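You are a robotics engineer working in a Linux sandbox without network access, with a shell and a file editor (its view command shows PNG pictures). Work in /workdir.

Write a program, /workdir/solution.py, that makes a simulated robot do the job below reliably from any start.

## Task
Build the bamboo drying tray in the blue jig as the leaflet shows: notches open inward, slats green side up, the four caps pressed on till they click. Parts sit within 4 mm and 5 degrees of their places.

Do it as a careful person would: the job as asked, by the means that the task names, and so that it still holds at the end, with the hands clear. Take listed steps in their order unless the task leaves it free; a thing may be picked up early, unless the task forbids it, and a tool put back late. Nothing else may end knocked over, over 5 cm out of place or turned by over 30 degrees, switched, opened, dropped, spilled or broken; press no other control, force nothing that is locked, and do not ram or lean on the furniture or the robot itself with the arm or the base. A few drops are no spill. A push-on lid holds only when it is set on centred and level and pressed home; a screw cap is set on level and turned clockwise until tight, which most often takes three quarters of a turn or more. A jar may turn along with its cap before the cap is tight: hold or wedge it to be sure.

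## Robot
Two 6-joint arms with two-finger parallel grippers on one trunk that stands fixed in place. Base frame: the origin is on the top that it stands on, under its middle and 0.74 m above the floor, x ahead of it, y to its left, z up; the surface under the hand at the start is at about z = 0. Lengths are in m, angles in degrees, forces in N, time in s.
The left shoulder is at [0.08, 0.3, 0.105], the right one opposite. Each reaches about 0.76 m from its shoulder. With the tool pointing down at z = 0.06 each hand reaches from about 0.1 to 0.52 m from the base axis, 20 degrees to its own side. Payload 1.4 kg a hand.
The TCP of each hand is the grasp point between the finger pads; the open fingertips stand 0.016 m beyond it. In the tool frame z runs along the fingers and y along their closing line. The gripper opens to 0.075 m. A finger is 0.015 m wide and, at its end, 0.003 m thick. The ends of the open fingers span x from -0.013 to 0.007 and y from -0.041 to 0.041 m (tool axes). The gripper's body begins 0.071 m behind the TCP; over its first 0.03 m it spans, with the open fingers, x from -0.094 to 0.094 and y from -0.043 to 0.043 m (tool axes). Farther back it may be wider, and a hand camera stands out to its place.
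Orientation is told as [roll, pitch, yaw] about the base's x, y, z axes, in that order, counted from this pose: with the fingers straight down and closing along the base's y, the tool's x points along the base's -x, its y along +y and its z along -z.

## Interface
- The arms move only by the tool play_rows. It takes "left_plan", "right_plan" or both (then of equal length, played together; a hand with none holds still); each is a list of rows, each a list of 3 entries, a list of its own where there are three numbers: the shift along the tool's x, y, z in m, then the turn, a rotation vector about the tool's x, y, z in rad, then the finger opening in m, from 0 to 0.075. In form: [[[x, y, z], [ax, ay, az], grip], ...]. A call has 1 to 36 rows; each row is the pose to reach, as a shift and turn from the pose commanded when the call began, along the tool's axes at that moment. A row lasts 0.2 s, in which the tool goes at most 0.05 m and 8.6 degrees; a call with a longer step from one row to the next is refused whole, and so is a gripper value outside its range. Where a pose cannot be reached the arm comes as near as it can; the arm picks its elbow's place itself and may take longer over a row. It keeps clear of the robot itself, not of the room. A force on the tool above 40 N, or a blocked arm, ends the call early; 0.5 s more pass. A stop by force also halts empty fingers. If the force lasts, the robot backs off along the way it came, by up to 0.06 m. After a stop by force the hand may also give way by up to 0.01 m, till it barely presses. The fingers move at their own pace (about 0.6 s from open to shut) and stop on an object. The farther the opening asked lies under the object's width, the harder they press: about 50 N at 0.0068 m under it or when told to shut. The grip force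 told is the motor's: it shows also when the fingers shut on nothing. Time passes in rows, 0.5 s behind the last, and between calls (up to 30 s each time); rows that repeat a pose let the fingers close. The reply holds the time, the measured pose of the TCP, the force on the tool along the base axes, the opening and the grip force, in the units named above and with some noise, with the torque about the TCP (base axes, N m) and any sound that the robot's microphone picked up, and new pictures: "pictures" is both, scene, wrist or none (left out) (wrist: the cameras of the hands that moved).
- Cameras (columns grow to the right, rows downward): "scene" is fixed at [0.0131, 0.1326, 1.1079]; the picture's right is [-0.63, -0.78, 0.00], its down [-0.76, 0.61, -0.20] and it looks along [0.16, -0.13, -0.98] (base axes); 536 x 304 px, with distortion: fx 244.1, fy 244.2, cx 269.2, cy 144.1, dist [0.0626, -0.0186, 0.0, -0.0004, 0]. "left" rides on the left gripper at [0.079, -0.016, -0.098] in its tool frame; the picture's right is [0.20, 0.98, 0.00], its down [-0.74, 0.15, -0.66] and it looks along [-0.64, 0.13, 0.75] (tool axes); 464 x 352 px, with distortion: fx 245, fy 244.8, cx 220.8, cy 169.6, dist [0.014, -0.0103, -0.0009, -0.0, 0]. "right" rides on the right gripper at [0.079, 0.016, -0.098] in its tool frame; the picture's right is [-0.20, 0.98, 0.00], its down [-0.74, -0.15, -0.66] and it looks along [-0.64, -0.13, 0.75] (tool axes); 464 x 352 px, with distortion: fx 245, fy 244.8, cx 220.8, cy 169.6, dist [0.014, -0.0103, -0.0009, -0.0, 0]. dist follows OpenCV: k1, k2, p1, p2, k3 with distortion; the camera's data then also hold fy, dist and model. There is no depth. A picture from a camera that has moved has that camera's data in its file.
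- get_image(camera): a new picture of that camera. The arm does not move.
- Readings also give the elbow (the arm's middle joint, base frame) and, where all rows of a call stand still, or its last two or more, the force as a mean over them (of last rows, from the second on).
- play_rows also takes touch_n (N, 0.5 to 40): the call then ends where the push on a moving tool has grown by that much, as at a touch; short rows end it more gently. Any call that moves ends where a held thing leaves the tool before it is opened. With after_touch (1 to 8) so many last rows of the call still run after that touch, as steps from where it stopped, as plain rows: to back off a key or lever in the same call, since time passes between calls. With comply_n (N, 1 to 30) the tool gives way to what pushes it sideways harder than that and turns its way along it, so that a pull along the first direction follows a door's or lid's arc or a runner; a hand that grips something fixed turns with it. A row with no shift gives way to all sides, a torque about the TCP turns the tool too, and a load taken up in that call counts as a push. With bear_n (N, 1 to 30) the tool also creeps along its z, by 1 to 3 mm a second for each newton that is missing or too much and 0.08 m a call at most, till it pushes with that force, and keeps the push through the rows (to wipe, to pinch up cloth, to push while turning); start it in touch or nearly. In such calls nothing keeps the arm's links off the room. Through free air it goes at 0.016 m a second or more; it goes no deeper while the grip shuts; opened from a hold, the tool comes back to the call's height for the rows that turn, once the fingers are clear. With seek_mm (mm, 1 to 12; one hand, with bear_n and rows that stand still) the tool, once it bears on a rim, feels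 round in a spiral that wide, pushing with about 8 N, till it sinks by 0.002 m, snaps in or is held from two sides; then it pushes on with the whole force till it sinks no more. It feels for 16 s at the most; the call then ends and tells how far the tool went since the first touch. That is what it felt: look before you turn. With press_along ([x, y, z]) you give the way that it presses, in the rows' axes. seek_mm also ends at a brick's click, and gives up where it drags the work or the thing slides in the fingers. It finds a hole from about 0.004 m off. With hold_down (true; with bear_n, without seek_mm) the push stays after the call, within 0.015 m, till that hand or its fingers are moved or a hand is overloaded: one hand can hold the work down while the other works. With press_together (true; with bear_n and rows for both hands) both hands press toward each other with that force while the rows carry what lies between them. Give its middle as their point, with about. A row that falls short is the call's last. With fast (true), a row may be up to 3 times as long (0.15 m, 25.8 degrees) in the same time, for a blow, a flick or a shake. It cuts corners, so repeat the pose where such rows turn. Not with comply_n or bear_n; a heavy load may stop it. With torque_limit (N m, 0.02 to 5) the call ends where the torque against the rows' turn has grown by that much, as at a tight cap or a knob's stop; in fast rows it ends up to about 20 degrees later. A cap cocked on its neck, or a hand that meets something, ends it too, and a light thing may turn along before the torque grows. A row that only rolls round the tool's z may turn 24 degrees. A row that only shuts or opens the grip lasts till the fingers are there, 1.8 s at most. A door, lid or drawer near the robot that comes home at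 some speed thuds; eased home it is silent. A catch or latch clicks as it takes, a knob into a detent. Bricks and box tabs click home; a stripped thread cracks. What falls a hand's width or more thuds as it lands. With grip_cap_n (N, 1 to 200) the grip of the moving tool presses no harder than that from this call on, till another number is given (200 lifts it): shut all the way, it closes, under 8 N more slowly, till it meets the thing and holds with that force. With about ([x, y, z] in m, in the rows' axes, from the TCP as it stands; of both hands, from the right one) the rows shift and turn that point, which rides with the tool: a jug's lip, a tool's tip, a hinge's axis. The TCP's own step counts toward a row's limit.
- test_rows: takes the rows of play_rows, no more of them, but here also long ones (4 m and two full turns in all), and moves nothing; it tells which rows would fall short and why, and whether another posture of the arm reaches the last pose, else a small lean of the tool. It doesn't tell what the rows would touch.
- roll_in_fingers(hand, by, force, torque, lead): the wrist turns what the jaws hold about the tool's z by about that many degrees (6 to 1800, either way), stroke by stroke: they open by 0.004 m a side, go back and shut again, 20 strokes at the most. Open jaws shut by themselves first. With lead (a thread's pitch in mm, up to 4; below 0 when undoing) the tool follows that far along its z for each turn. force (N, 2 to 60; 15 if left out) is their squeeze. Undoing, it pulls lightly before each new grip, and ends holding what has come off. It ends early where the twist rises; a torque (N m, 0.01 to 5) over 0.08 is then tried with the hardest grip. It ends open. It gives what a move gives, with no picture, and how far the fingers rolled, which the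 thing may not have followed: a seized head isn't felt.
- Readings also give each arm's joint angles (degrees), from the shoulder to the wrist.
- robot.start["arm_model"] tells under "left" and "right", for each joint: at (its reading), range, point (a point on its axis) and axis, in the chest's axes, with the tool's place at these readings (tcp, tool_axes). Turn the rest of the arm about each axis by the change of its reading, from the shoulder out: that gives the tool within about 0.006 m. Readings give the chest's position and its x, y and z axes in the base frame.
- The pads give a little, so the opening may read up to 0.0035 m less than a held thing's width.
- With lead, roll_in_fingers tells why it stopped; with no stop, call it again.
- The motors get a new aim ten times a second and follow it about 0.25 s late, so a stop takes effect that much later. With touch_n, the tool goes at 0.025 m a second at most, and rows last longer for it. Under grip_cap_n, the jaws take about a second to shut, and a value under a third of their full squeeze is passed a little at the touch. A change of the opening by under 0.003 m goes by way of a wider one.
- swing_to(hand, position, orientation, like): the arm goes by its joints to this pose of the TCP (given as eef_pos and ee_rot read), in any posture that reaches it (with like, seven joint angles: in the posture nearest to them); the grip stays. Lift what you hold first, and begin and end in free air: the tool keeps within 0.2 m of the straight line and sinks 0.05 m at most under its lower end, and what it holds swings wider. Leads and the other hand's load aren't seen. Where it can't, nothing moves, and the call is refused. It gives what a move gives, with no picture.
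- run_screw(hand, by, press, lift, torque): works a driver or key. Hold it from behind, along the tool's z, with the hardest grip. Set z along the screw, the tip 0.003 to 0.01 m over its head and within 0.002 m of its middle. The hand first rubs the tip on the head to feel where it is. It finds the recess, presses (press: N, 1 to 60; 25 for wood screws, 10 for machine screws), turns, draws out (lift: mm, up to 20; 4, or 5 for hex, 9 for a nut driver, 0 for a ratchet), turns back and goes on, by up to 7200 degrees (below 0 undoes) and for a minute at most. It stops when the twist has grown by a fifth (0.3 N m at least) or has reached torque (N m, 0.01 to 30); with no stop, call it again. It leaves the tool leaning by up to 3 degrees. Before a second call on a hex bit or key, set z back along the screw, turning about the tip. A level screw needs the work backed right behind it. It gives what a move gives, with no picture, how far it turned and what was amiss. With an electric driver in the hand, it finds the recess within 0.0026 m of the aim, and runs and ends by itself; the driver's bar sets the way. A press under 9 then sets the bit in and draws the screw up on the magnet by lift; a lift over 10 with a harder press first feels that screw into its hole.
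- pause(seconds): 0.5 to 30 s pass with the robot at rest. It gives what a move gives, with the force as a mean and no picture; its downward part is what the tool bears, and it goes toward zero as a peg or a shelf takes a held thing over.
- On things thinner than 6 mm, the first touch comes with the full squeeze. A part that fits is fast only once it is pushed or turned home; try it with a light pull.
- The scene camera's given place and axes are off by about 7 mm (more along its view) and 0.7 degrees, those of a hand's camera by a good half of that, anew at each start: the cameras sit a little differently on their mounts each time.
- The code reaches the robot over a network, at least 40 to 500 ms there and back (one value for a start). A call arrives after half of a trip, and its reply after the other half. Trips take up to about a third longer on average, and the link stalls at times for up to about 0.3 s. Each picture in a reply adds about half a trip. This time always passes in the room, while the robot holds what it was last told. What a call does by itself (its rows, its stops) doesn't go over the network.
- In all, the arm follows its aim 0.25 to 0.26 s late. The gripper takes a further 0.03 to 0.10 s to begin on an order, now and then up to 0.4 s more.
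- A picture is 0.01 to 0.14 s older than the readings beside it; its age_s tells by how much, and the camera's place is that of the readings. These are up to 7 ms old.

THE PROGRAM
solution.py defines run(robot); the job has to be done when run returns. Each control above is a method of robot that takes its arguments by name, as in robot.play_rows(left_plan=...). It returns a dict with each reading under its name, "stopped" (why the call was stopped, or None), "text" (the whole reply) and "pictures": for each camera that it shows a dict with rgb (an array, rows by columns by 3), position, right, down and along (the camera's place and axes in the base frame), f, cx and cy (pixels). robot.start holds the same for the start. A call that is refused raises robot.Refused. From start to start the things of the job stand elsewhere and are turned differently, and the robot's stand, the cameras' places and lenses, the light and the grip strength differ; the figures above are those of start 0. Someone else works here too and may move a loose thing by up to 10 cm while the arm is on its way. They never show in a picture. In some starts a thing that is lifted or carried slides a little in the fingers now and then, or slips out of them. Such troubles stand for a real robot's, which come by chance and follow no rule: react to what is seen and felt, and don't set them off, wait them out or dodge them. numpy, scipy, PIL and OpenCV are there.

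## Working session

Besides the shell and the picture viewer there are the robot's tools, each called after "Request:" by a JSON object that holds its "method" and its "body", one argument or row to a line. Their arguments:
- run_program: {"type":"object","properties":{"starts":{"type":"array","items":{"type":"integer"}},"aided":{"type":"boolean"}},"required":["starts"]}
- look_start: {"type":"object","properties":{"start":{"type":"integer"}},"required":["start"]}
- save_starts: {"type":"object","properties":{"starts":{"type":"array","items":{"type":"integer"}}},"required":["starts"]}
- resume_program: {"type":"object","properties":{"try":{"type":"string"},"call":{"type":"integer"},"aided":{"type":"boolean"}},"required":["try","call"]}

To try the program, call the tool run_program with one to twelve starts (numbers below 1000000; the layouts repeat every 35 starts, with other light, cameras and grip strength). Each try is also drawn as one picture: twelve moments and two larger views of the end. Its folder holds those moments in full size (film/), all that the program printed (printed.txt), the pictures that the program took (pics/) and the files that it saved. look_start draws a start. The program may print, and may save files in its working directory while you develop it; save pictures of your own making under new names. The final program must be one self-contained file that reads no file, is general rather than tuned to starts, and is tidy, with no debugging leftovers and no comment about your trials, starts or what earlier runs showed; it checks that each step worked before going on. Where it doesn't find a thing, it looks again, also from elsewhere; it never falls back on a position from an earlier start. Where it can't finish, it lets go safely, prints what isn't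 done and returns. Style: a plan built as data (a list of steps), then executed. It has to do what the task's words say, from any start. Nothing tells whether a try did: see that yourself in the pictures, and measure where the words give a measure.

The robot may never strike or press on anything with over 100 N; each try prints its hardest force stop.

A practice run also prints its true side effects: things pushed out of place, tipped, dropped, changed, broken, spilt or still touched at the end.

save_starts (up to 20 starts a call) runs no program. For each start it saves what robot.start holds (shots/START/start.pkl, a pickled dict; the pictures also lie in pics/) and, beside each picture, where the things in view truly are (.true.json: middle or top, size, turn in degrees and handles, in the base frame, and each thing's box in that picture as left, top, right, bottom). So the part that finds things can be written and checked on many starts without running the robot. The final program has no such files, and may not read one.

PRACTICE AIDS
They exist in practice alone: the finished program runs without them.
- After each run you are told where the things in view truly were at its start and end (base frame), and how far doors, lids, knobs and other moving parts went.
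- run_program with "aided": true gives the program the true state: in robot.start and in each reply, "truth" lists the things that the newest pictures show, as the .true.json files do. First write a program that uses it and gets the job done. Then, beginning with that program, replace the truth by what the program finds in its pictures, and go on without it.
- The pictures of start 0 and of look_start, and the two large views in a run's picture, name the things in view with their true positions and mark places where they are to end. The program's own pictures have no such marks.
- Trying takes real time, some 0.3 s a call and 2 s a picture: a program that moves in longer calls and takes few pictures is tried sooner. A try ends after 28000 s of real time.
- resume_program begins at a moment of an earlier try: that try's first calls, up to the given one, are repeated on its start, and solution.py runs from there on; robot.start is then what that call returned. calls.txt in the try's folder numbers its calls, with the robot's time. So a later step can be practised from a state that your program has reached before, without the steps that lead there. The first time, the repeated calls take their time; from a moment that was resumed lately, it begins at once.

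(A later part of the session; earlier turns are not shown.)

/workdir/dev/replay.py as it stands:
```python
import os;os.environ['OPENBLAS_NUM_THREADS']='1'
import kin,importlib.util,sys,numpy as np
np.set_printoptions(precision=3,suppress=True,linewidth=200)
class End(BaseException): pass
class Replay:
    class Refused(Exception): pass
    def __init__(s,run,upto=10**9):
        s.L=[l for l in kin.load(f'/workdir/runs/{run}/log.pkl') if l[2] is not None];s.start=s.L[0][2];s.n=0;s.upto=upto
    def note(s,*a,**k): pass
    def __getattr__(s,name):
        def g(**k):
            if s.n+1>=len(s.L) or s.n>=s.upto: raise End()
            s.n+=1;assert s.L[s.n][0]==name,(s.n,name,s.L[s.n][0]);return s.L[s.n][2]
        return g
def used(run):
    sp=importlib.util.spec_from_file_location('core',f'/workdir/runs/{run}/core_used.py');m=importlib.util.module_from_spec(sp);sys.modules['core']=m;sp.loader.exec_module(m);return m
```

```bash
cd /workdir; cat src/h_eyes.py
```

```text
# ---------------------------------------------------------------- looking

SEEN = 0.42
# Where the robot is taken to stand till the jig is found.
STAND = flat(-0.3, 0.1, 0)
VIEWS = np.array([flat(0, 0, swing * DEG) @ flat(radius, 0, roll * DEG, z) @ tilted(tilt * DEG)
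                  for swing, radius, roll, (tilt, z) in
                  product(range(-96, 97, 8), np.arange(0.18, 0.55, 0.06), range(-105, 106, 35),
                          ((0, 0.11), (15, 0.17), (20, 0.11), (28, 0.22)))])


@dataclass
class Shot:
    hand: Hand
    reply: dict
    picture: Picture
    clear: np.ndarray

    def sharpness(self, points):
        return sharpness(self.picture, self.clear, self.picture.pose, points)[0]


class Eyes:
    """Finds the jig and the parts, and keeps their poses up to date."""

    def __init__(self, robot):
        self.robot, self.belief = robot, Belief(robot.start, STAND)
        self.foreign, self.bare = np.zeros(CELLS, np.float32), np.zeros(CELLS, np.uint8)
        self.hands = {side: Hand(robot, self.belief, side, self.foreign) for side in SHOULDER}
        self.lenses, self.clear, self.chance = {}, {}, np.random.default_rng(0)
        # Where lost parts may lie, and where parts were looked for in vain: forms with poses.
        self.hints, self.ghosts = [], []
        self.first_sight = past_robot(self.scene(robot.start), self.belief.arms.values())

    def use(self, side):
        for other in self.hands.values():
            if other.side != side:
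                other.park()
        return self.hands[side]

    def picture(self, hand):
        pictures = hand.reply.get("pictures") or {}
        if hand.side not in pictures:
            pictures = self.robot.get_image(camera=hand.side)["pictures"]
        return Picture(pictures[hand.side])

    def look(self, hand, part, guesses, enough=SEEN):
        """Corrects the state from the hand's picture if it shows the part near one of these poses.

        Each guess is a pose, its doubt, and by how much better it must fit than the first.
        """
        picture, number, fits = self.picture(hand), self.belief.parts.index(part), []

        def attempt(T, doubt, handicap):
            with self.belief.supposing():
                part.anchor = T
                part.loosen(doubt)
                self.belief.state.loosen(hand.arm.play, spread([0.3 * DEG * (handicap > 0)] * 6))
                fit = self.belief.fit(hand.arm, picture)
                offset = picture.offset(number, part.form) if part.kind != "cap" else 0
                along, there = np.r_[T[:3, 0], 0, 0, 0] * MM, part.own_pose(fit.mean) @ pose((offset, 0, 0))
                shifted = there, doubt + np.outer(along, along), handicap + 0.02
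            fits.append((fit.score(part) - handicap, fit, T, abs(offset) > 2.5 * MM and shifted))
            log("    try", round(fit.score(part), 2), "offset", round(offset / MM), "shows %.2f" % picture.shows(number))
            return fit.score(part)

        for guess in guesses:
            if attempt(*guess) > 0.65 + 2 * guess[2]:
                break
        shifted = max(fits, key=lambda row: row[0])[3]
        if shifted:
            attempt(*shifted)
        _, fit, T, _ = max(fits, key=lambda row: row[0])
        log("   look %.2f" % fit.overall, [round(float(row[1].score(part)), 2) for row in fits], "took", [row[1] for row in fits].index(fit), fit.scores.get(part, (0, 0))[1])
        if max(fit.overall, fit.score(part) - 0.12) < SEEN or fit.score(part) < enough:
            return False
        part.anchor = T
        self.belief.accept(fit)
        return True

    def spot(self, hand, part, size):
        """Whether the picture shows a part that lies free about where it is thought to."""
        return self.look(hand, part, [(part.pose, part.form.doubt_at(part.pose, each), handicap)
                                      for each, handicap in ((size, 0), (size, 0.04), (9 * MM, 0.1))])

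    def has_shifted(self, hand, part):
        """Whether a small part looks otherwise in the fingers than it did when it was taken."""
        picture = self.picture(hand)
        picture.pose = hand.arm.camera(self.belief.state.mean)[0]
        middle = picture.pixels(picture.local(apply(part.pose, [0.65 * part.form.height * UP])))[0]
        return picture.moved_since(part.as_taken, middle)

    def tell_ends(self, hand, part):
        """Turns a part round in the belief, if its two ends differ and the picture fits that better."""
        if len(part.form.likes) == 1:
            picture, scores = self.picture(hand), []
            for T in (part.pose, part.pose @ HALF_TURN):
                with self.belief.supposing():
                    part.put(T, part.form.doubt_at(T, 2 * MM))
                    scores.append(self.belief.fit(hand.arm, picture).score(part))
            log("   ends", np.round(scores, 2))
            if scores[1] > scores[0] + 0.04:
                part.put(T, part.form.doubt_at(T, 2 * MM))

    def calibrate(self):
        """Learns from the fingers how each camera sits, and draws the arms back."""
        for side, hand in self.hands.items():
            if side not in self.clear:
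                self.belief.accept(self.belief.fit(hand.arm, self.picture(hand), fingers=True))
                hand.grip = 0.0
                inward = hand.aim + [-np.sign(SHOULDER[side][1]) * 8 * DEG, -4 * DEG, 0, 0, 0, 0]
                hand.go([inward, PARKED, PARKED, PARKED], picture=True)
                hand.parked = True
                picture = self.lenses[side] = self.picture(hand)
                picture.pose = hand.arm.camera(self.belief.state.mean)[0]
                self.clear[side] = past_fingers(picture, hand.arm.bodies(hand.tool))

    def scene(self, reply):
        picture = Picture(reply["pictures"]["scene"])
        picture.pose = self.belief.arms["right"].base_pose() @ picture.pose
        return picture

    def scene_chart(self):
        """The table as the scene camera shows it; what the parked arms hide is filled in from its first picture."""
        for hand in self.hands.values():
            hand.park()
        picture, chart = self.scene(self.robot.get_image(camera="scene")), Chart()
        chart.add(picture, past_robot(picture, self.belief.arms.values()))
        chart.add(self.scene(self.robot.start), self.first_sight)
        return chart

    def hand_chart(self):
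        self.foreign[:] = self.scene_chart().foreign()
        return self.chart(self.tour(self.table_points((0, 0), 0.4), 8, 0.2))

    def chart(self, shots, level=0.0):
        chart = Chart(level)
        for shot in shots:
            with self.belief.recalling(shot.hand.arm, shot.reply):
                shot.picture.pose = shot.hand.arm.camera(self.belief.state.mean)[0]
            chart.add(shot.picture, shot.clear)
        return chart

    def viewpoints(self, points, sides=SHOULDER):
        """All safe poses to look from, with their cameras' places and how sharply each shows these points."""
        room, views, cameras, sharp = Room(self.belief), [], [], []
        for side in sides:
            hand = self.hands[side]
            tools = hand.arm.base_pose() @ pose(SHOULDER[side] * [1, 1, 0]) @ VIEWS
            tools = tools[(hand.arm.joints(tools)[1] > 2 * DEG) & (room.gap(tools, BODY_POINTS) > 0.03)
                          & (risk(self.foreign, tools) == 0)]
            camera = tools @ inverse(hand.tool) @ hand.arm.camera(self.belief.state.mean)[0]
            views += [(side, T) for T in tools]
            cameras.append(camera[:, :3, 3])
            sharp += [sharpness(self.lenses[side], self.clear[side], some, points)[0].astype(np.float32)
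                      for some in np.array_split(camera, 30)]
        return views, np.vstack(cameras), np.vstack(sharp)

    def best_views(self, views, worth, count):
        """The worthiest views, unlike each other."""
        tools = np.array([T for _, T in views])
        for _ in range(count):
            side, T = views[worth.argmax()]
            worth = worth * (1 - 0.8 * np.exp(-(((tools - T)[:, :3] * [1, 1, 1, 10]) ** 2).sum((1, 2))))
            yield side, T

    def shoot(self, side, T):
        hand = self.use(side)
        here = hand.arm.tool_at(hand.aim)
        if hand.grip > 0 and hand.aloft(here)[2, 3] > here[2, 3] + 5 * MM:
            hand.glide(hand.aloft(here))
        hand.grip = 0.0
        hand.travel(T, picture=True)
        picture = self.picture(hand)
        picture.pose = hand.arm.camera(self.belief.state.mean)[0]
        clear = self.clear[side] & past_robot(picture, self.belief.arms.values(), hand.arm)
        return Shot(hand, hand.reply, picture, clear)

    def learn(self, shot, part=None, enough=0.55):
        """Corrects the state from a shot, if that fits well enough."""
        with self.belief.recalling(shot.hand.arm, shot.reply):
            fit = self.belief.fit(shot.hand.arm, shot.picture)
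            if fit.score(part) > enough:
                self.belief.accept(fit)
        return fit

    def find_jig(self, charting):
        """Sets the frame on the jig, roughly from a chart that is made thus, and then exactly from each hand."""
        for arm in self.belief.arms.values():
            arm.anchor = STAND
        places, feet = charting().find(UPRIGHT["jig"]), [hand.foot for hand in self.hands.values()]
        found = [T for T in places
                 if all(np.linalg.norm(T[:3, 3] - foot) < 0.76 and T[0, 3] > foot[0] for foot in feet)]
        if not found:
            raise Trouble("the jig is not to be seen")
        # The jig looks the same both ways round; take the way that faces ahead.
        frame = found[0] if found[0][0, 0] > 0 else found[0] @ HALF_TURN
        for arm in self.belief.arms.values():
            arm.anchor = inverse(frame) @ arm.anchor
        self.foreign[:] = self.scene_chart().foreign()
        shots = []
        for side in self.hands:
            views, _, sharp = self.viewpoints(UPRIGHT["jig"].shape.samples[::40, :3], [side])
            tries = (self.shoot(*view) for view in self.best_views(views, np.minimum(sharp, 0.5).sum(1), 7))
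            good = list(islice((shot for shot in tries if self.learn(shot).overall > 0.55), 3))
            if len(good) < 2:
                raise Trouble(f"the {side} camera does not find the jig")
            shots += good
        return shots

    def in_play(self, points):
        """Whether a part could lie at these points."""
        reach = np.min([np.linalg.norm(points - hand.foot, axis=-1) for hand in self.hands.values()], 0)
        ahead = points[..., 0] > self.hands["left"].foot[0] - 0.1
        return (reach < 0.76) & ahead & (np.abs(points[..., 1]) < 0.47) & (self.foreign[cells_of(points)] == 0)

    def table_points(self, centre, radius):
        points = GRID[::12, ::12].reshape(-1, 3)
        return points[self.in_play(points) & (np.linalg.norm(points[:, :2] - centre, axis=1) < radius)]

    def tour(self, points, count, enough, shots=()):
        """Takes so many more shots, chosen to show all these points sharply, and each from several sides."""
        views, _, sharp = self.viewpoints(points)
        sharp = np.clip(sharp - 0.2, 0, enough) * self.chance.uniform(0.85, 1, (len(views), 1)).astype(np.float32)
        seen, tools, chosen = np.zeros(len(points), np.float32), np.array([T for _, T in views]), []
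        for shot in shots:
            seen = np.maximum(seen, np.clip(shot.sharpness(points) - 0.2, 0, enough))
        fresh = np.ones(len(views))
        for _ in range(count):
            best = ((np.maximum(sharp - seen, 0) + 0.03 * sharp).sum(1) * fresh).argmax()
            chosen.append(views[best])
            seen = np.maximum(seen, sharp[best])
            fresh *= 1 - 0.8 * np.exp(-(((tools - tools[best])[:, :3] * [1, 1, 1, 8]) ** 2).sum((1, 2)))

        def order(view):
            hand = self.hands[view[0]]
            return hand.parked, hand.side, hand.arm.joints(view[1])[0][0]

        shots = list(shots)
        for view in sorted(chosen, key=order):
            shots.append(self.shoot(*view))
            self.learn(shots[-1])
        return shots

    def survey(self, centre=(0, 0), radius=1.0, shots=(), untouched=False):
        """Looks over the table round a point and finds the parts that are missing; untouched ones lie upright on it."""
        count, enough = round(4 + 12 * radius), 0.3 if radius > 0.3 else 0.6
        shots = self.tour(self.table_points(centre, radius), count, enough, shots)
        charts = [self.chart(shots, level) for level in ([0] if untouched else [0, 0.022, 0.044])]
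        for kinds in (("slat", "rail", "batten", "strip"), ("cap",)):
            forms = [form for kind in kinds if self.belief.missing(kind) for form in FORMS[kind]
                     if not (untouched and form.tipped)]
            guesses = [guess for form, chart in product(forms, charts)
                       for guess in self.guesses(form, chart, centre, radius)]
            self.identify(guesses + [hint for hint in self.hints if hint[0] in forms], shots)
        for shot in shots:
            self.learn(shot, enough=0.5)
        self.bare[:] = np.where(charts[0].sharp > 0.2, charts[0].bare(), self.bare)
        return charts[0]

    def guesses(self, form, chart, centre, radius):
        """The poses, on the table or on what stands there, in which a chart may show a part of this form."""
        room = Room(self.belief)
        places = [T for T in chart.find(form, self.belief.parts, centre, radius) if self.in_play(T[:3, 3])]
        places = places[:len(self.belief.missing(form.kind)) + 4]
        places += [T for T in (room.resting(form, T) for T in places) if T[2, 3] > MM]
        return [(form, T @ way) for T in places if abs(T[2, 3] + form.height - CHART_HEIGHT - chart.level) < 0.014
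                for way in ([np.eye(4), HALF_TURN] if len(form.likes) == 1 else [np.eye(4)])]

    def identify(self, guesses, shots):
        """Tries these forms and poses against the pictures, and keeps what fits best."""
        trials = []
        for form, T in guesses:
            rating, T = self.trial(self.belief.missing(form.kind)[0], form, T, shots)
            in_vain = sum(0.08 * (ghost.kind == form.kind) + 0.04 * (ghost is form)
                          for ghost, there in self.ghosts if np.linalg.norm((T - there)[:3, 3]) < 0.01)
            trials.append((rating - in_vain - 0.03 * form.tipped - 0.03 * (T[2, 3] > MM), form, T))
        for rating, form, T in sorted(trials, key=lambda trial: -trial[0]):
            core = form.underside(-4 * MM, -4 * MM) * [0.8, 1, 1] + (min(form.height, 0.016) - 3 * MM) * UP
            log("  trial", form.kind, FORMS[form.kind].index(form), round(rating, 2), T[:3, 3].round(3), round(yaw_of(T) / DEG), len(self.belief.missing(form.kind)))
            missing = self.belief.missing(form.kind)
            if rating > SEEN and missing and Room(self.belief, feet=()).clearance(T[None], core)[0] > 0:
                missing[0].put(T, form.doubt_at(T, 3 * MM), form=form)
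                log("  FOUND")

    def trial(self, part, form, T, shots):
        """How well the part, put about here, fits the pictures that show the place best; and where it then lies."""
        points, ratings = apply(T, form.underside()), [(0, 4)]
        with self.belief.supposing():
            part.put(T, form.doubt_at(T, 6 * MM), form=form)
            for shot in sorted(shots, key=lambda shot: -np.sqrt(shot.sharpness(points)).sum())[:3]:
                score, count = self.learn(shot, part, SEEN).scores.get(part, (0, 0))
                if count:
                    share = shot.picture.shows(self.belief.parts.index(part))
                    ratings.append((score * min(share / 0.7, 1) + 0.2 * (share - 1), count))
                if count > 40 and max(ratings)[0] < 0.1:
                    break
                part.loosen(form.lying(1.5 * MM))
            T = part.pose
        rating, count = np.array(ratings).T
        return np.average(rating, weights=count), T

    def search(self):
        """Looks for the parts that were lost from sight, in ever wider circles round where they may be."""
        while self.hints:
            form, T = self.hints[0]
            sought = self.belief.missing(form.kind)
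            for radius in (0.17, 0.3, 1.0):
                if self.belief.missing(form.kind) and len(self.table_points(T[:2, 3], radius)):
                    self.survey(T[:2, 3], radius)
            self.hints = [hint for hint in self.hints if hint[0].kind != form.kind]
            for part in sought:
                if part.kind == "cap" and part in self.belief.parts:
                    self.scrutinise(part)

    def scrutinise(self, part):
        """Looks at a small part from close by and from several sides, to tell on which face it lies."""
        T = part.pose
        shots = self.tour(apply(T, part.form.corners()), 4, 1.5)
        guesses = [(form, T @ flat(0, 0, yaw * DEG)) for form in FORMS[part.kind]
                   for yaw in range(0, 360, 360 if form.round else 45)]
        part.forget()
        self.identify(guesses, shots)

    def side_views(self, hand, part):
        """Poses from which this hand's camera sees the part from its side, where a raised end shows."""
        points = apply(part.pose, part.form.ends + part.form.height * UP)
        views, cameras, sharp = self.viewpoints(np.vstack([points, points.mean(0) + 0.02 * UP]), [hand.side])
        rays = points[None] - cameras[:, None]
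        oblique = np.abs(rays @ part.pose[:3, 1]) / np.linalg.norm(rays, axis=2)
        way = np.linalg.norm((np.array([T for _, T in views]) - hand.tool)[:, :3] * [1, 1, 1, 4], axis=(1, 2))
        worth = (sharp.min(1) + 0.05 * sharp.mean(1)) * (0.1 + np.minimum(oblique, 0.55).min(1)) / (4 + way)
        return self.best_views(views, worth, 2)
```

```bash
cd /workdir; cat src/g_hand.py; cat src/d_belief.py
```

```text
# ---------------------------------------------------------------- moving an arm

TRAVEL_HEIGHT = 0.098
# The most that each joint turns in a row: the hand dips below its path when shoulder and elbow go fast.
STRIDE = np.array([7, 3, 3, 7, 7, 7]) * DEG
PARKED = np.array([0, -25, 105, 75, 0, 0]) * DEG
# Shaking the joints by about their friction's dead band lets them come to rest on their aim.
SHAKE = np.array([0.5, 0.8, -0.5, 0.8, 0.8, 0.8]) * DEG


class Trouble(Exception):
    """A step went wrong in a way that another attempt may mend."""


class Hand:
    def __init__(self, robot, belief, side, foreign):
        self.robot, self.belief, self.side, self.arm, self.foreign = robot, belief, side, belief.arms[side], foreign
        self.aim = self.sent = self.arm.q
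        self.bias, self.grip, self.reply, self.parked, self.clicked = np.zeros(6), OPEN, robot.start, False, False

    @property
    def tool(self):
        return self.arm.tool()[0]

    @property
    def load(self):
        return next((part for part in self.belief.parts if part.holder is self.arm), None)

    @property
    def foot(self):
        return apply(self.arm.base_pose(), [SHOULDER[self.side]])[0] * [1, 1, 0]

    def play(self, path, picture=False, **options):
        """Sends joint aims, one a row, with rows put in between where a step is long.  Tells what cut it short."""
        aims = [self.sent]
        for q in np.array(path) + self.bias:
            step = step_to(forward(self.side, aims[-1])[0], forward(self.side, q)[0]).reshape(2, 3)
            count = max(*np.linalg.norm(step, axis=1) / [0.035, 7 * DEG], *np.abs(q - aims[-1]) / STRIDE)
            aims += list(np.linspace(aims[-1], q, int(count) + 2)[1:])
        self.parked, self.aim = False, path[-1]
        for first in range(1, len(aims), 36):
            origin, chunk = inverse(forward(self.side, self.sent)[0]), aims[first:first + 36]
            steps = [step_to(np.eye(4), origin @ forward(self.side, q)[0]) for q in chunk]
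            rows = [[step[:3].tolist(), step[3:].tolist(), float(self.grip)] for step in steps]
            extra = {"pictures": "wrist"} if picture and first + 36 >= len(aims) else {}
            self.hear(self.robot.play_rows(**{self.side + "_plan": rows}, **extra, **options))
            self.sent, stop = chunk[-1], self.reply["stopped"]
            if not stop and "out of reach" in self.reply["text"]:
                stop = "out of reach"
            if not stop and not options and np.abs(self.arm.q - self.sent).max() > 6 * DEG:
                stop = "held back by something"
            if stop or options:
                log("   STOP", str(stop)[:40], len(chunk), "sent", np.round(self.sent / DEG, 1), "off", np.round((self.arm.q - self.sent) / DEG, 1), np.round(step_to(forward(self.side, self.sent)[0], forward(self.side, self.arm.q)[0]) * np.repeat([1 / MM, 1 / DEG], 3), 1), self.reply[self.side + "_wrist_force"])
                self.stay()
            if stop:
                return stop
        return None

    def hear(self, reply):
        self.reply = reply
        self.clicked |= any(sound in str(reply.get("heard")) for sound in ("snap", "click"))
        for arm in self.belief.arms.values():
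            arm.read(reply)

    def stay(self):
        """Makes the pose where the arm stands the commanded one, as after a stop that is not known."""
        self.aim = self.sent = self.arm.q
        reading = [self.reply[f"{self.side}_{name}"] for name in ("eef_pos", "ee_rot", "joint angles")]
        with suppress(self.robot.Refused):
            self.hear(self.robot.swing_to(hand=self.side, position=reading[0], orientation=reading[1], like=reading[2]))

    def go(self, path, picture=False):
        stop = self.play(path, picture)
        if stop:
            raise Trouble(f"the {self.side} arm was stopped: {stop}")

    def set_grip(self, opening, picture=False):
        self.grip = float(np.clip(opening, 0, OPEN))
        self.go([self.aim] * 4, picture)

    def outline(self):
        """Points on the fingers, the hand and its load."""
        points = [jaw_points(self.grip)[::5], BODY_CORNERS]
        if self.load:
            points.append(apply(self.load.own_pose(), self.load.form.underside()))
        return np.vstack(points)

    def scrape(self, poses):
        """How far the load, with the tool in these poses, reaches into the room round the trunk and the shoulders."""
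        if not self.load:
            return np.zeros(len(poses))
        points = apply(inverse(self.arm.base_pose()) @ poses @ self.load.own_pose(), self.load.form.underside())
        gaps = np.linalg.norm(points[..., None, :2] - [foot[:2] for _, foot in FEET], axis=-1)
        return np.maximum(0.1 - gaps.min((1, 2)), 0)

    def within_reach(self, T, wary=False):
        """Joint angles for this pose, shifted to or from the shoulder as far as the arm or the things about ask."""
        inward, shifts = (self.foot - T[:3, 3]) * [1, 1, 0], np.r_[0:30:0.5, 30:150:3, -5:-155:-5] * MM
        tries = np.tile(T, (len(shifts), 1, 1))
        tries[:, :3, 3] += shifts[:, None] * inward / np.linalg.norm(inward)
        room = np.minimum(self.arm.joints(tries)[1], DEG)
        if wary:
            scrape = self.scrape(tries)
            room -= risk(self.foreign, tries, self.outline()) + np.maximum(scrape, scrape[0] * (shifts > 0))
        q = self.arm.exact_joints(tries[np.argmax(room >= room.max() - 0.1 * DEG)])
        return np.clip(q, LIMITS[:, 0] + DEG / 2, LIMITS[:, 1] - DEG / 2)

    def line(self, A, B, pace=0.012):
        step = step_to(A, B)
        count = int(max(np.linalg.norm(step[:3]), 0.15 * np.linalg.norm(step[3:])) / pace) + 1
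        return [self.within_reach(nudged(A, step * (i + 1) / count)) for i in range(count)]

    def aloft(self, T):
        """The pose raised till the fingers and their load pass over all parts."""
        return raised(T, max(0, TRAVEL_HEIGHT - apply(T, self.outline())[:, 2].min()))

    def arc(self, A, B):
        """A path round the arm's foot along which a level load stays level."""
        foot = self.foot

        def polar(T):
            x, y, z = T[:3, 3] - foot
            ahead = -T[:3, 0] @ [1, 1j, 0]
            heading = np.arctan2(y, x) + np.angle(ahead / (x + 1j * y))
            return np.array([np.arctan2(y, x), np.hypot(x, y), z, heading]), turn(-heading * UP) @ T[:3, :3]

        (a, axes_a), (b, axes_b) = polar(A), polar(B)
        tilt = step_to(pose(axes=axes_a), pose(axes=axes_b))[3:]
        count = int(np.abs(np.r_[(b - a) * [12, 35, 35, 9], tilt * 9]).max()) + 1
        path = []
        for share in np.arange(1, count + 1) / count:
            swing, radius, z, heading = a + share * (b - a)
            position = foot + [radius * np.cos(swing), radius * np.sin(swing), z]
            T = pose(position, turn(heading * UP) @ turn(share * tilt) @ axes_a)
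            path.append(self.within_reach(self.aloft(T), wary=True))
        return path

    def travel(self, T, picture=False):
        """Up, across and down to this pose; it ends at rest."""
        here = self.arm.tool_at(self.aim)
        up = self.line(here, self.aloft(here))
        across = self.arc(self.arm.tool_at(up[-1]), self.arm.tool_at(self.within_reach(self.aloft(T))))
        over = self.line(self.arm.tool_at(across[-1]), self.aloft(T))
        down = self.line(self.arm.tool_at(over[-1]), T)
        self.go(up + up[-1:] + across + over + down + down[-1:] * 2, picture)

    def glide(self, T, picture=False, pace=0.008):
        path = self.line(self.arm.tool_at(self.aim), T, pace)
        self.go(path + path[-1:] * 2, picture)

    def settle(self, *poses, picture=False, pace=0.006, shake=1.0):
        """Goes through poses nearby with shaking joints, so that it keeps to the line and comes to rest on the last."""
        path = []
        for A, B in zip([self.arm.tool_at(self.aim), *poses], poses):
            path += path[-1:] * 3 + self.line(A, B, pace)
        widths = np.r_[np.full(len(path), 0.55), np.linspace(shake, 0, int(14 * shake) + 1)]
        path += path[-1:] * (len(widths) - len(path))
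        self.go(np.array(path) + np.outer(widths * (-1) ** np.arange(len(path), 0, -1), SHAKE), picture)
        log("   settle", np.round((self.arm.q - self.aim) / DEG, 2), np.round(step_to(poses[-1], self.tool)[:3] / MM, 1))
        if shake == 1:
            self.bias = np.clip(self.bias + 0.5 * np.clip(self.aim - self.arm.q, -DEG, DEG), -DEG, DEG)

    def withdraw(self):
        """Opens the jaws and draws them straight back."""
        self.set_grip(max(self.grip, self.arm.opening + 0.02))
        self.glide(self.tool @ pose((0, 0, -0.07)))

    def park(self):
        if not self.parked:
            self.travel(self.arm.tool_at(PARKED))
            self.parked = True


# ---------------------------------------------------------------- what is known: arms and parts in one filter

def tool_reading(reply, side):
    axes = Rotation.from_euler("xyz", reply[side + "_ee_rot"], degrees=True).as_matrix() @ TOOL_DOWN
    return pose(reply[side + "_eef_pos"], axes)


class Filter:
    def __init__(self):
        self.mean, self.cov = np.zeros(0), np.zeros((0, 0))

    def add(self, cov, mean=0.0):
        at = np.arange(len(cov)) + len(self.mean)
        self.mean, self.cov = np.r_[self.mean, np.zeros(len(cov)) + mean], block_diag(self.cov, cov)
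        return at

    def loosen(self, at, cov):
        self.cov[np.ix_(at, at)] += cov

    def reset(self, at, cov):
        self.mean[at] = self.cov[at] = self.cov[:, at] = 0
        self.loosen(at, cov)


class ArmModel:
    """Where an arm's tool and camera truly are, given its readings.

    The joints have zero errors.  The shift that these give the TCP in the usual posture is taken back by further
    errors, which grow as the elbow straightens: there the arm falls short of its readings and meets its stops sooner.
    """
    PLAY, DAMPING = 0.11 * DEG, 0.01
    TAKEN_BACK = -jacobian("left", np.array([0, 25, 77, 78, 0, 0]) * DEG)[:3]
    # The joints' shares in folding the arm while the tool keeps its turn.
    FOLD = np.array([0, -0.5, 1, -0.5, 0, 0])

    def __init__(self, state, start, side, base):
        self.state, self.side, self.anchor = state, side, base
        self.reply, self.opening = start, start[side + "_gripper_width"]
        self.q = joints_for(side, tool_reading(start, side))[0]
        self.mount = inverse(tool_reading(start, side)) @ Picture(start["pictures"][side]).pose
        self.base = state.add(spread(np.array([15, 15, 4]) * MM, np.array([0.5, 0.7, 1.5]) * DEG))
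        self.zeros = state.add(spread(np.array([0.6, 0.8, 0.8, 2.7, 2.7, 2.2]) * DEG))
        self.sag = state.add(spread(np.array([0, 1, 1, 2, 2, 0]) * DEG), np.array([0, 1, 1, 3.5, 1.5, 0]) * DEG)
        self.play = state.add(spread([self.PLAY] * 6))
        self.seat = state.add(spread([4 * MM] * 3, [0.45 * DEG] * 3))

    def read(self, reply):
        self.reply, self.opening = reply, reply[self.side + "_gripper_width"]
        q = joints_for(self.side, tool_reading(reply, self.side))[0]
        travel, self.q, state = np.abs(q - self.q), q, self.state
        kept = np.exp(-travel / (1.5 * DEG))
        state.mean[self.play] *= kept
        state.cov[self.play] *= kept[:, None]
        state.cov[:, self.play] *= kept
        state.loosen(self.play, np.diag(self.PLAY ** 2 * (1 - kept ** 2)))
        state.loosen(self.zeros, np.diag((0.03 * DEG) ** 2 * travel))

    def errors(self, q):
        """The matrix that turns the state into the joints' errors at these readings."""
        (T, points, axes), J = forward(self.side, q), jacobian(self.side, q)
        undo = np.linalg.solve(J.T @ J + self.DAMPING ** 2 * np.eye(6), J[:3].T)
        matrix = np.zeros((6, len(self.state.mean)))
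        matrix[:, self.zeros], matrix[:, self.play] = np.eye(6) + undo @ self.TAKEN_BACK, np.eye(6)
        matrix[:, self.sag] = np.diag(np.cross(apply(T, [[0.035, 0, -0.11]]) - points, axes)[:, 2])
        return matrix

    def base_pose(self):
        return nudged(self.anchor, self.state.mean[self.base])

    def tool(self, x=None):
        """The tool's pose, and its twist for a change of each entry of the state."""
        x = self.state.mean if x is None else x
        base, errors = nudged(self.anchor, x[self.base]), self.errors(self.q)
        T, points, axes = forward(self.side, self.q + errors @ x)
        axes = axes @ base[:3, :3].T
        change = np.c_[np.cross(apply(base, points), axes), axes].T @ errors
        change[:, self.base] = twists(base[:3, 3])
        return base @ T, change

    def camera(self, x):
        tool, change = self.tool(x)
        T = tool @ nudged(self.mount, x[self.seat])
        change[:, self.seat] = twists(T[:3, 3], tool[:3, :3])
        return T, change

    def joints(self, T):
        """About the joint readings that put the tool at these poses, and the least room left to any limit."""
        zeros = self.state.mean[self.zeros]
        shift = self.TAKEN_BACK @ zeros
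        T = inverse(self.base_pose() @ pose(shift)) @ T
        q, bent = joints_for(self.side, T)
        # Read as bent by some angle, the elbow truly is by pull / angle less.
        outward = (shift[0] * np.cos(q[..., 0]) + shift[1] * np.sin(q[..., 0])) * np.sin(q[..., 1] + bent / 2)
        pull = 4 * outward / (UPPER_ARM + FOREARM)
        bend = bent * np.sqrt(0.5 + np.sqrt(np.maximum(0.25 - pull ** 2 / (bent ** 4 + 1e-9), 0)))
        least = np.maximum(1.25 * np.sqrt(np.abs(pull)), 10 * DEG)
        q = q - zeros + np.multiply.outer(bend - bent, self.FOLD)
        true = q + zeros - np.multiply.outer(pull / np.maximum(bend, least), self.FOLD)
        rooms = [np.minimum(each - LIMITS[:, 0], LIMITS[:, 1] - each).min(-1) for each in (q, true)]
        return q, np.minimum.reduce([rooms[0], rooms[1] + 2 * DEG, bend - least, 4 * body_gap(self.side, q, T)])

    def exact_joints(self, T):
        aim = T
        for _ in range(2):
            aim = T @ inverse(self.tool_at(self.joints(aim)[0])) @ aim
        return self.joints(aim)[0]

    def tool_at(self, q):
        return self.base_pose() @ forward(self.side, q + self.errors(q) @ self.state.mean)[0]

    def bodies(self, tool):
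        jaws = [tool @ pose((0, s * self.opening / 2, 0)) for s in (1, -1)]
        return [*zip(FINGERS[self.side], jaws), (PALM, tool)]


class Part:
    """A part's pose: in the jig's frame, or in the tool's frame while a hand holds it."""

    def __init__(self, state, kind):
        self.state, self.kind, self.at = state, kind, state.add(np.zeros((6, 6)))
        self.form, self.anchor, self.holder, self.slot = UPRIGHT[kind], None, None, None
        self.firm, self.held_up, self.as_taken = True, 0, None
        # The grasps that came to nothing, and the steps at whose pins a cap did not click.
        self.failed, self.misfits = [], []

    def put(self, T, doubt, holder=None, form=None):
        self.anchor, self.holder, self.form = T, holder, form or self.form
        self.state.reset(self.at, doubt)

    def forget(self):
        self.slot = None
        self.put(None, np.zeros((6, 6)))

    def loosen(self, doubt):
        self.state.loosen(self.at, doubt)

    def own_pose(self, x=None):
        return nudged(self.anchor, (self.state.mean if x is None else x)[self.at])

    def placed(self, x):
        frame, change = self.holder.tool(x) if self.holder else (np.eye(4), np.zeros((6, len(x))))
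        T = frame @ self.own_pose(x)
        change[:, self.at] = twists(T[:3, 3], frame[:3, :3])
        return T, change

    @property
    def pose(self):
        return self.placed(self.state.mean)[0]

    def miss(self, T):
        """How far each end is from where it would be in this pose."""
        return apply(self.pose, self.form.ends) - apply(T, self.form.ends)


@dataclass(eq=False)
class Fit:
    mean: np.ndarray
    cov: np.ndarray
    scores: dict
    overall: float

    def score(self, part):
        """The share of this part's edges that the picture shows."""
        score, count = self.scores.get(part, (0, 0))
        return score * count / (count + 2) if part else self.overall


class Belief:
    def __init__(self, start, base):
        self.state = Filter()
        self.arms = {side: ArmModel(self.state, start, side, base) for side in SHOULDER}
        self.stock = [Part(self.state, kind) for kind, count in COUNT.items() for _ in range(count)]
        self.stock[0].anchor = np.eye(4)

    @property
    def parts(self):
        """The parts whose places are known."""
        return [part for part in self.stock if part.anchor is not None]

    def missing(self, kind):
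        return [part for part in self.stock if part.anchor is None and part.kind == kind]

    @contextmanager
    def supposing(self):
        """What is assumed and learnt inside is forgotten afterwards."""
        mean, cov = self.state.mean.copy(), self.state.cov.copy()
        kept = [(part.anchor, part.form) for part in self.stock]
        yield
        self.state.mean, self.state.cov = mean, cov
        for part, (anchor, form) in zip(self.stock, kept):
            part.anchor, part.form = anchor, form

    @contextmanager
    def recalling(self, arm, reply):
        """Inside, the arm stands as it did at this reply."""
        now = arm.reply
        arm.read(reply)
        yield
        arm.read(now)

    def view(self, arm, picture, x):
        """Puts the camera where the state says; gives the bodies, and how each moves against the camera."""
        picture.pose, camera_change = arm.camera(x)
        rows = [(part.form.shape, *part.placed(x)) for part in self.parts]
        for each in [arm] + [part.holder for part in self.parts if part.holder not in (None, arm)]:
            tool, change = each.tool(x)
            rows += [(*body, change) for body in each.bodies(tool)]
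        picture.bodies = [row[:2] for row in rows]
        return picture.bodies, np.array([row[2] for row in rows]) - camera_change

    def fit(self, arm, picture, fingers=False):
        """Fits the state to a hand's picture, from coarse to fine.  Nothing is changed yet."""
        mean, cov, count = self.state.mean, self.state.cov, len(self.parts)
        wanted = (count, count + 1) if fingers else range(count)
        x, shrink = mean.copy(), 1.0
        bodies, changes = self.view(arm, picture, x)
        picture.balance(bodies)
        for _ in range(5):
            edges = Edges(picture, bodies, wanted)
            if len(edges.body) < 15:
                return Fit(mean, cov, {}, 0.0)
            moved, gain = edges.measure(bodies)
            relative = changes @ cov @ changes.transpose(0, 2, 1)
            doubt = np.sqrt(np.abs(np.einsum("ni,nij,nj->n", gain, relative[edges.body], gain)))
            widest = shrink * np.percentile(doubt, 97)
            edges.search(int(np.clip(2.5 * widest + 2, 3, 60)))
            members = edges.body == np.arange(len(bodies))[:, None]
            for _ in range(5):
                blur = np.hypot(shrink * doubt, 0.7)
                gap, weight = edges.match(moved, blur)
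                scores = members @ weight / np.maximum(members.sum(1), 1)
                trust = np.clip((scores - 0.15) / 0.25, 0, 1) * 0.3 / np.sqrt(1 + members.sum(1) / 200)
                weighted = gain * (weight * trust[edges.body] / blur ** 2)[:, None]
                info = (members @ (weighted[:, :, None] * gain[:, None]).reshape(-1, 36)).reshape(-1, 6, 6)
                stacked = changes.reshape(-1, len(x))
                info = stacked.T @ (info @ changes).reshape(-1, len(x))
                pull = stacked.T @ (members @ (weighted * gap[:, None])).ravel()
                after = np.linalg.solve(np.eye(len(x)) + cov @ info, cov)
                x = mean + after @ (pull + info @ (x - mean))
                bodies, changes = self.view(arm, picture, x)
                moved, gain = edges.measure(bodies)
                shrink *= 0.72
            if widest < 2.5:
                break
        weight = edges.match(moved, np.full(len(moved), 0.7))[1]
        log("", picture.__dict__.update(edges=edges), quiet=True)
        scores = {part: (weight[seen].mean(), seen.sum()) for part, seen in zip(self.parts, members) if seen.any()}
        return Fit(x, (after + after.T) / 2, scores, weight.mean())

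    def accept(self, fit):
        self.state.mean, self.state.cov = fit.mean.copy(), fit.cov.copy()
        for part in self.parts:
            part.anchor = part.own_pose()
            self.state.mean[part.at] = 0
```

```bash
cd /workdir; kill -- -$(cat /tmp/bash_jobs.1000/3a729df1d1b9/pid); grep -nE "\| fit|While|push|FOUND" tmp/f20.txt | cut -c1-200 | tail -12; n=$(grep -n "not where" tmp/f20.txt | head -1 | cut -d: -f1); sed -n "$((n-8)),$((n+40))p" tmp/f20.txt | cut -c1-160; cat dev/fake.py
```

```text
245:123 5 48 | fit the slat at x = +0.000, y = -0.108 of the jig: fit right cost 0.0 form 0 tilt 20 at -0.026 opening 0.026 from [0.022 0.257 0.   ]
278:137 6 51 | fit the slat at x = +0.000, y = -0.081 of the jig: fit right cost 0.0 form 0 tilt 20 at -0.026 opening 0.026 from [-0.083  0.255 -0.   ]
311:151 7 54 | fit the slat at x = +0.000, y = -0.054 of the jig: fit right cost 0.1 form 0 tilt 20 at -0.043 opening 0.026 from [0.086 0.254 0.   ]
346:166 8 58 | fit the slat at x = +0.000, y = -0.027 of the jig: fit right cost 0.1 form 0 tilt 20 at -0.026 opening 0.026 from [-0.205  0.279 -0.   ]
379:181 9 61 | fit the slat at x = +0.000, y = +0.000 of the jig: fit right cost 0.4 form 0 tilt 10 at -0.024 opening 0.026 from [-0.195  0.11  -0.   ]
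412:194 10 64 | fit the slat at x = +0.000, y = +0.027 of the jig: lay left cost 3.1 form 0 tilt 28 at 0.009 opening 0.026 from [0.183 0.256 0.   ]
435:206 11 66 | fit the slat at x = +0.000, y = +0.027 of the jig: fit right cost 0.0 form 0 tilt 20 at 0.026 opening 0.026 from [-0.087  0.284  0.   ]
468:221 12 69 | fit the slat at x = +0.000, y = +0.054 of the jig: fit left cost 2.0 form 0 tilt 36 at -0.028 opening 0.026 from [ 0.304  0.28  -0.   ]
503:237 13 72 | fit the slat at x = +0.000, y = +0.081 of the jig: fit left cost 6.9 form 0 tilt 36 at 0.044 opening 0.073 from [0.25  0.178 0.   ]
1024:586 14 501 |   FOUND
1047:586 14 503 | fit the slat at x = +0.000, y = +0.108 of the jig: fit right cost 7.5 form 0 tilt 28 at -0.009 opening 0.015 from [-0.001  0.071  0.043]
1053:While trying to fit the slat at x = +0.000, y = +0.108 of the jig: the slat is not where it was
586 14 501 |   trial slat 1 -0.21 [-0.056  0.1    0.042] 87 0
586 14 501 |   trial slat 1 -0.24 [-0.004 -0.066  0.044] 180 0
586 14 503 | fit the slat at x = +0.000, y = +0.108 of the jig: fit right cost 7.5 form 0 tilt 28 at -0.009 opening 0.015 from [-0.001  0.071  0.043]
587 14 504 |     try 0.04 offset -100 shows 0.02
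587 14 504 |     try 0.05 offset -100 shows 0.02
587 14 504 |     try 0.0 offset -100 shows 0.02
587 14 504 |     try 0.06 offset -39 shows 0.05
587 14 504 |    look 0.90 [0.04, 0.05, 0.0, 0.06] took 0 106
While trying to fit the slat at x = +0.000, y = +0.108 of the jig: the slat is not where it was
596 14 517 |   trial slat 1 0.32 [ 0.089  0.004 -0.   ] -90 1
596 14 517 |   trial slat 1 0.12 [ 0.087 -0.098  0.019] 92 1
596 14 517 |   trial slat 1 0.09 [ 0.087 -0.098  0.019] -87 1
596 14 517 |   trial slat 0 0.0 [ 0.026 -0.15   0.   ] 177 1
596 14 517 |   trial slat 0 0.0 [-0.006  0.014  0.   ] 0 1
596 14 517 |   trial slat 0 0.0 [-0.008  0.04   0.   ] 0 1
596 14 517 |   trial slat 0 0.0 [-0.008  0.068  0.   ] 0 1
596 14 517 |   trial slat 0 -0.03 [ 0.    -0.124  0.036] 0 1
596 14 517 |   trial slat 1 -0.03 [0.092 0.004 0.   ] 90 1
596 14 517 |   trial slat 2 -0.03 [0.09  0.002 0.   ] 93 1
596 14 517 |   trial slat 0 -0.04 [-0.023 -0.102  0.042] 178 1
596 14 517 |   trial slat 2 -0.12 [ 0.096 -0.152  0.   ] 81 1
596 14 517 |   trial slat 2 -0.17 [-0.096 -0.078  0.   ] 84 1
596 14 517 |   trial slat 0 -0.18 [-0.005  0.062  0.044] -1 1
596 14 517 |   trial slat 2 -0.18 [-0.148 -0.156  0.   ] 177 1
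596 14 517 |   trial slat 0 -0.19 [0.036 0.058 0.045] 179 1
596 14 517 |   trial slat 1 -0.19 [-0.148 -0.14   0.   ] -15 1
596 14 517 |   trial slat 2 -0.2 [0.09  0.002 0.012] 93 1
596 14 517 |   trial slat 1 -0.2 [-0.148 -0.152  0.   ] -6 1
596 14 517 |   trial slat 0 -0.2 [-0.014 -0.06   0.046] 12 1
596 14 517 |   trial slat 1 -0.2 [0.06  0.058 0.047] -90 1
596 14 517 |   trial slat 2 -0.2 [-0.148 -0.14   0.   ] 165 1
596 14 517 |   trial slat 1 -0.2 [-0.148 -0.152  0.   ] 174 1
596 14 517 |   trial slat 0 -0.2 [ 0.012 -0.084  0.046] 12 1
596 14 517 |   trial slat 1 -0.21 [ 0.068 -0.168  0.   ] 69 1
596 14 517 |   trial slat 1 -0.21 [ 0.005 -0.108  0.042] -177 1
596 14 517 |   trial slat 1 -0.21 [-0.148 -0.14   0.   ] 165 1
596 14 517 |   trial slat 1 -0.21 [ 0.008 -0.102  0.046] 9 1
596 14 517 |   trial slat 1 -0.21 [ 0.068 -0.168  0.   ] -111 1
596 14 517 |   trial slat 1 -0.21 [-0.092 -0.056  0.   ] -93 1
596 14 517 |   trial slat 0 -0.21 [ 0.084 -0.14   0.036] 162 1
596 14 517 |   trial slat 1 -0.22 [0.061 0.059 0.047] 90 1
596 14 517 |   trial slat 1 -0.22 [-0.092 -0.056  0.   ] 87 1
596 14 517 |   trial slat 1 -0.22 [-0.009  0.063  0.045] -1 1
596 14 517 |   trial slat 1 -0.23 [-0.092 -0.054  0.041] -9 1
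596 14 517 |   trial slat 2 -0.23 [-0.154 -0.139  0.01 ] 164 1
596 14 517 |   trial slat 1 -0.23 [-0.092 -0.054  0.041] 171 1
596 14 517 |   trial slat 2 -0.23 [-0.01   0.066  0.044] 3 1
596 14 517 |   trial slat 2 -0.23 [0.058 0.11  0.042] 81 1
596 14 517 |   trial slat 1 -0.23 [-0.148 -0.14   0.011] -15 1
"""kinematic stand-in with flat rendering: only for catching coding errors. usage: fake.py layout [drop:pick:form | slide:pick | move:pick ...]"""
from replay import *
import time,pickle,copy
import core
from core import *
RGB=np.linalg.inv(np.array([[0.3,0.5,0.2],[1,-1,0],[0.5,0.5,-1]]).T)
def layout(i): return pickle.load(open(f'/workdir/tmp/lay{i}.pkl','rb'))
class Fake:
    class Refused(Exception): pass
    def __init__(s,i,events=()):
        s.start=pickle.load(open(f'../shots/{i}/start.pkl','rb'));s.W,tb,_,_=layout(i);s.n=0;s.np=0;s.t=0;s.events=[e.split(':') for e in events];s.picks=0;s.since=0;s.flip=i%2
        s.things=[[UPRIGHT['jig'],np.eye(4),None]]+[[UPRIGHT[k],T,None] for k,T in tb]
        while sum(t[0].kind=='cap' for t in s.things)<4: s.things.append([UPRIGHT['cap'],flat(-.135,-.05*len(s.things)+.9,0),None])
        s.T={h:tool_reading(s.start,h) for h in SHOULDER};s.w={h:.075 for h in SHOULDER};s.g=dict(s.w)
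        s.mount={h:inverse(s.T[h])@Picture(s.start['pictures'][h]).pose for h in SHOULDER};s.rng=np.random.default_rng(0);s.rays={}
        s.start=dict(s.start);s.start['pictures']=dict(s.start['pictures'],**{h:s.render(h) for h in SHOULDER})
    def tq(s,h,T):
        q=joints_for(h,T)[0];z=np.array([.2,.3,-.2,float(os.environ.get('Z','0,0').split(',')[h=='right']),1,-2])*DEG;J=jacobian(h,q)
        return q+z+np.linalg.solve(J.T@J+1e-4*np.eye(6),J[:3].T)@ArmModel.TAKEN_BACK@z
    def true(s,h,T=None): return s.W@forward(h,s.tq(h,s.T[h] if T is None else T))[0]
    def world(s,t): return s.true(t[2])@t[1] if t[2] else t[1]
    def render(s,h):
        s.np+=1;d=dict(s.start['pictures'][h]);C=s.T[h]@s.mount[h];d.update(position=C[:3,3],right=C[:3,0],down=C[:3,1],along=C[:3,2])
        p=Picture(d);p.pose=s.true(h)@s.mount[h];w,H=p.size
        if h not in s.rays: s.rays[h]=p.rays(np.mgrid[0:H,0:w][::-1].reshape(2,-1).T*1.)
        bodies=[(t[0].shape,s.world(t)) for t in s.things]
        for o in {h}|{t[2] for t in s.things if t[2]}: tool=s.true(o);bodies+=[*zip(FINGERS[o],[tool@pose((0,k*s.w[o]/2,0)) for k in(1,-1)]),(PALM,tool)]
        near,paint,facing,_=p.cast(bodies,s.rays[h]);c=shaded(paint,facing)
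        d['rgb']=(cv2.GaussianBlur((np.exp(c@RGB)-6).reshape(H,w,3),(0,0),.7)+s.rng.normal(0,1.5,(H,w,3))).clip(0,255).astype(np.uint8);return d
    def get_image(s,camera): return {'pictures':{camera:s.start['pictures']['scene'] if camera=='scene' else s.render(camera)}}
    def swing_to(s,hand,**k): return s.play_rows(**{hand+'_plan':[[[0,0,0],[0,0,0],s.g[hand]]]})
    def rest(s,t):
        U=s.world(t)@t[0].upright;t[2]=None
        if t[0].kind=='cap':
            z=U[:3,2];f=FORMS['cap'][0 if z[2]>.7 else 2 if z[2]<-.7 else 1];T=flat(*apply(U,[[0,0,.009]])[0,:2],np.arctan2(z[1],z[0]),U[2,3] if z[2]>.99 else 0)
        else: f,T=max(((f,U@w@inverse(f.upright)) for f in FORMS[t[0].kind] for w in UPRIGHT[t[0].kind].likes),key=lambda a:a[1][2,2])
        z=T[2,3];lv=np.array([0,.012]+[LEVEL[f.kind]]);t[:2]=f,levelled(T,lv[np.abs(lv-z).argmin()])
    def play_rows(s,pictures=None,left_plan=None,right_plan=None,**k):
        s.n+=1;h='left' if left_plan else 'right';rows=left_plan or right_plan;assert len(rows)<=36;T0=last=s.T[h];heard=stopped=None;s.t+=.2*len(rows)+.8
        held=[t for t in s.things if t[2]==h];low=1
        for sh,ro,g in rows:
            T=T0@pose(sh,turn(ro));d=step_to(last,T);assert np.linalg.norm(d[:3])<.05 and np.linalg.norm(d[3:])<8.6*DEG and 0<=g<=.075,d
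            tq=s.tq(h,T)/DEG
            if tq[3]>91 or tq[2]<0: print('!! true limit',tq.round())
            if not held and s.w[h]<.001 and g==0:
                tips=apply(s.true(h,T),jaw_points(0));mv=(s.true(h,T)-s.true(h,last))[:3,3]*[1,1,0]
                for t in s.things[1:]:
                    if not t[2] and t[1][2,3]<.001:
                        p=apply(inverse(t[1]),tips);L,Wd,H=t[0].size
                        for _ in range(12):
                            if ((abs(p[:,0])<L/2)&(abs(p[:,1])<Wd/2)&(p[:,2]<H-.002)).any(): t[1]=t[1]@pose((np.sign(-p[:,0].mean())*.0005,0,0));p=apply(inverse(t[1]),tips)
            last=T
            if held: low=min(low,(s.true(h,T)@held[0][1])[2,3])
            q,bent=joints_for(h,T)
            if bent<0 or (q<LIMITS[:,0]-DEG).any() or (q>LIMITS[:,1]+DEG).any(): print('!! out of reach',np.degrees(q))
            if body_gap(h,q,T)<-.005: print('!! body',body_gap(h,q,T))
            o='left' if h=='right' else 'right';pts=lambda T,w:apply(T,np.vstack([jaw_points(w),BODY_POINTS]))
            if np.linalg.norm(T[:3,3]-s.T[o][:3,3])<.35:
                dist=cKDTree(pts(s.T[o],s.w[o])).query(pts(T,s.w[h]))[0].min()
                if dist<.012: print('!! hands',round(dist,3))
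        s.T[h]=T;tool=s.true(h);s.g[h]=g
        if held and g>s.w[h]: s.rest(held[0]);held=[]
        if held and held[0][0].kind=='cap':
            P=s.world(held[0])[:3,3];cl=[i for i,t in enumerate(s.things) if t is held[0]][0]%2
            if np.abs(np.abs(P[:2])-[PIN_X,PIN_Y]).max()<.004 and ['mute',str(s.picks)] not in s.events and cl==int((P[0]>0)^(P[1]>0 and s.flip)):
                if 'bear_n' in k or (low<.054 and s.rng.random()<.5): heard='snap'
        if not held and g<s.w[h]:
            for t in s.things[1:]:
                for f,way in ([(UPRIGHT[t[0].kind],t[0].upright)] if t[2] else [(t[0],np.eye(4))]):
                    M=s.world(t)@way;p=apply(inverse(M)@tool,[PAD+[0,0,.004]])[0];L,Wd,H=f.size
                    if abs(p[0])<L/2 and abs(p[1])<s.w[h]/2 and 0<p[2]<H+.001 and g<Wd<s.w[h]: t[:]=f,clamped(inverse(tool)@M,f),h;held=[t];s.picks+=1;s.since=s.n
        for e in list(s.events):
            if int(e[1])==s.picks and s.n==s.since+1 and held and e[0] in('drop','slide'):
                s.events.remove(e);t=held[0];print('!! EVENT',e,t[0].kind)
                if e[0]=='drop': t[:]=FORMS[t[0].kind][int(e[2])],levelled(s.world(t),0)@flat(.005,.004,.1),None;held=[];stopped='left the tool'
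                else: t[1]=pose((0,0,.004))@pivot(10)@t[1]
        s.w[h]=held[0][0].width-.001 if held else g
        r={'stopped':stopped,'text':'','heard':heard,'pictures':{h:s.render(h)} if pictures and not stopped else {}}
        for h in SHOULDER: r.update({h+'_eef_pos':s.T[h][:3,3],h+'_ee_rot':Rotation.from_matrix(s.T[h][:3,:3]@TOOL_DOWN).as_euler('xyz',degrees=True),h+'_gripper_width':s.w[h],h+'_wrist_force':[0,0,0],h+'_joint angles':[0]*7})
        return r
if __name__=='__main__':
    f=Fake(int(sys.argv[1]),sys.argv[2:]);t=time.time();core.log=lambda *w,quiet=False:quiet or print(f.n,f.picks,round(time.time()-t),'|',*w,flush=True);core.run(f);print('calls',f.n,'pics',f.np,'simtime',f.t,'cpu',time.time()-t)
```

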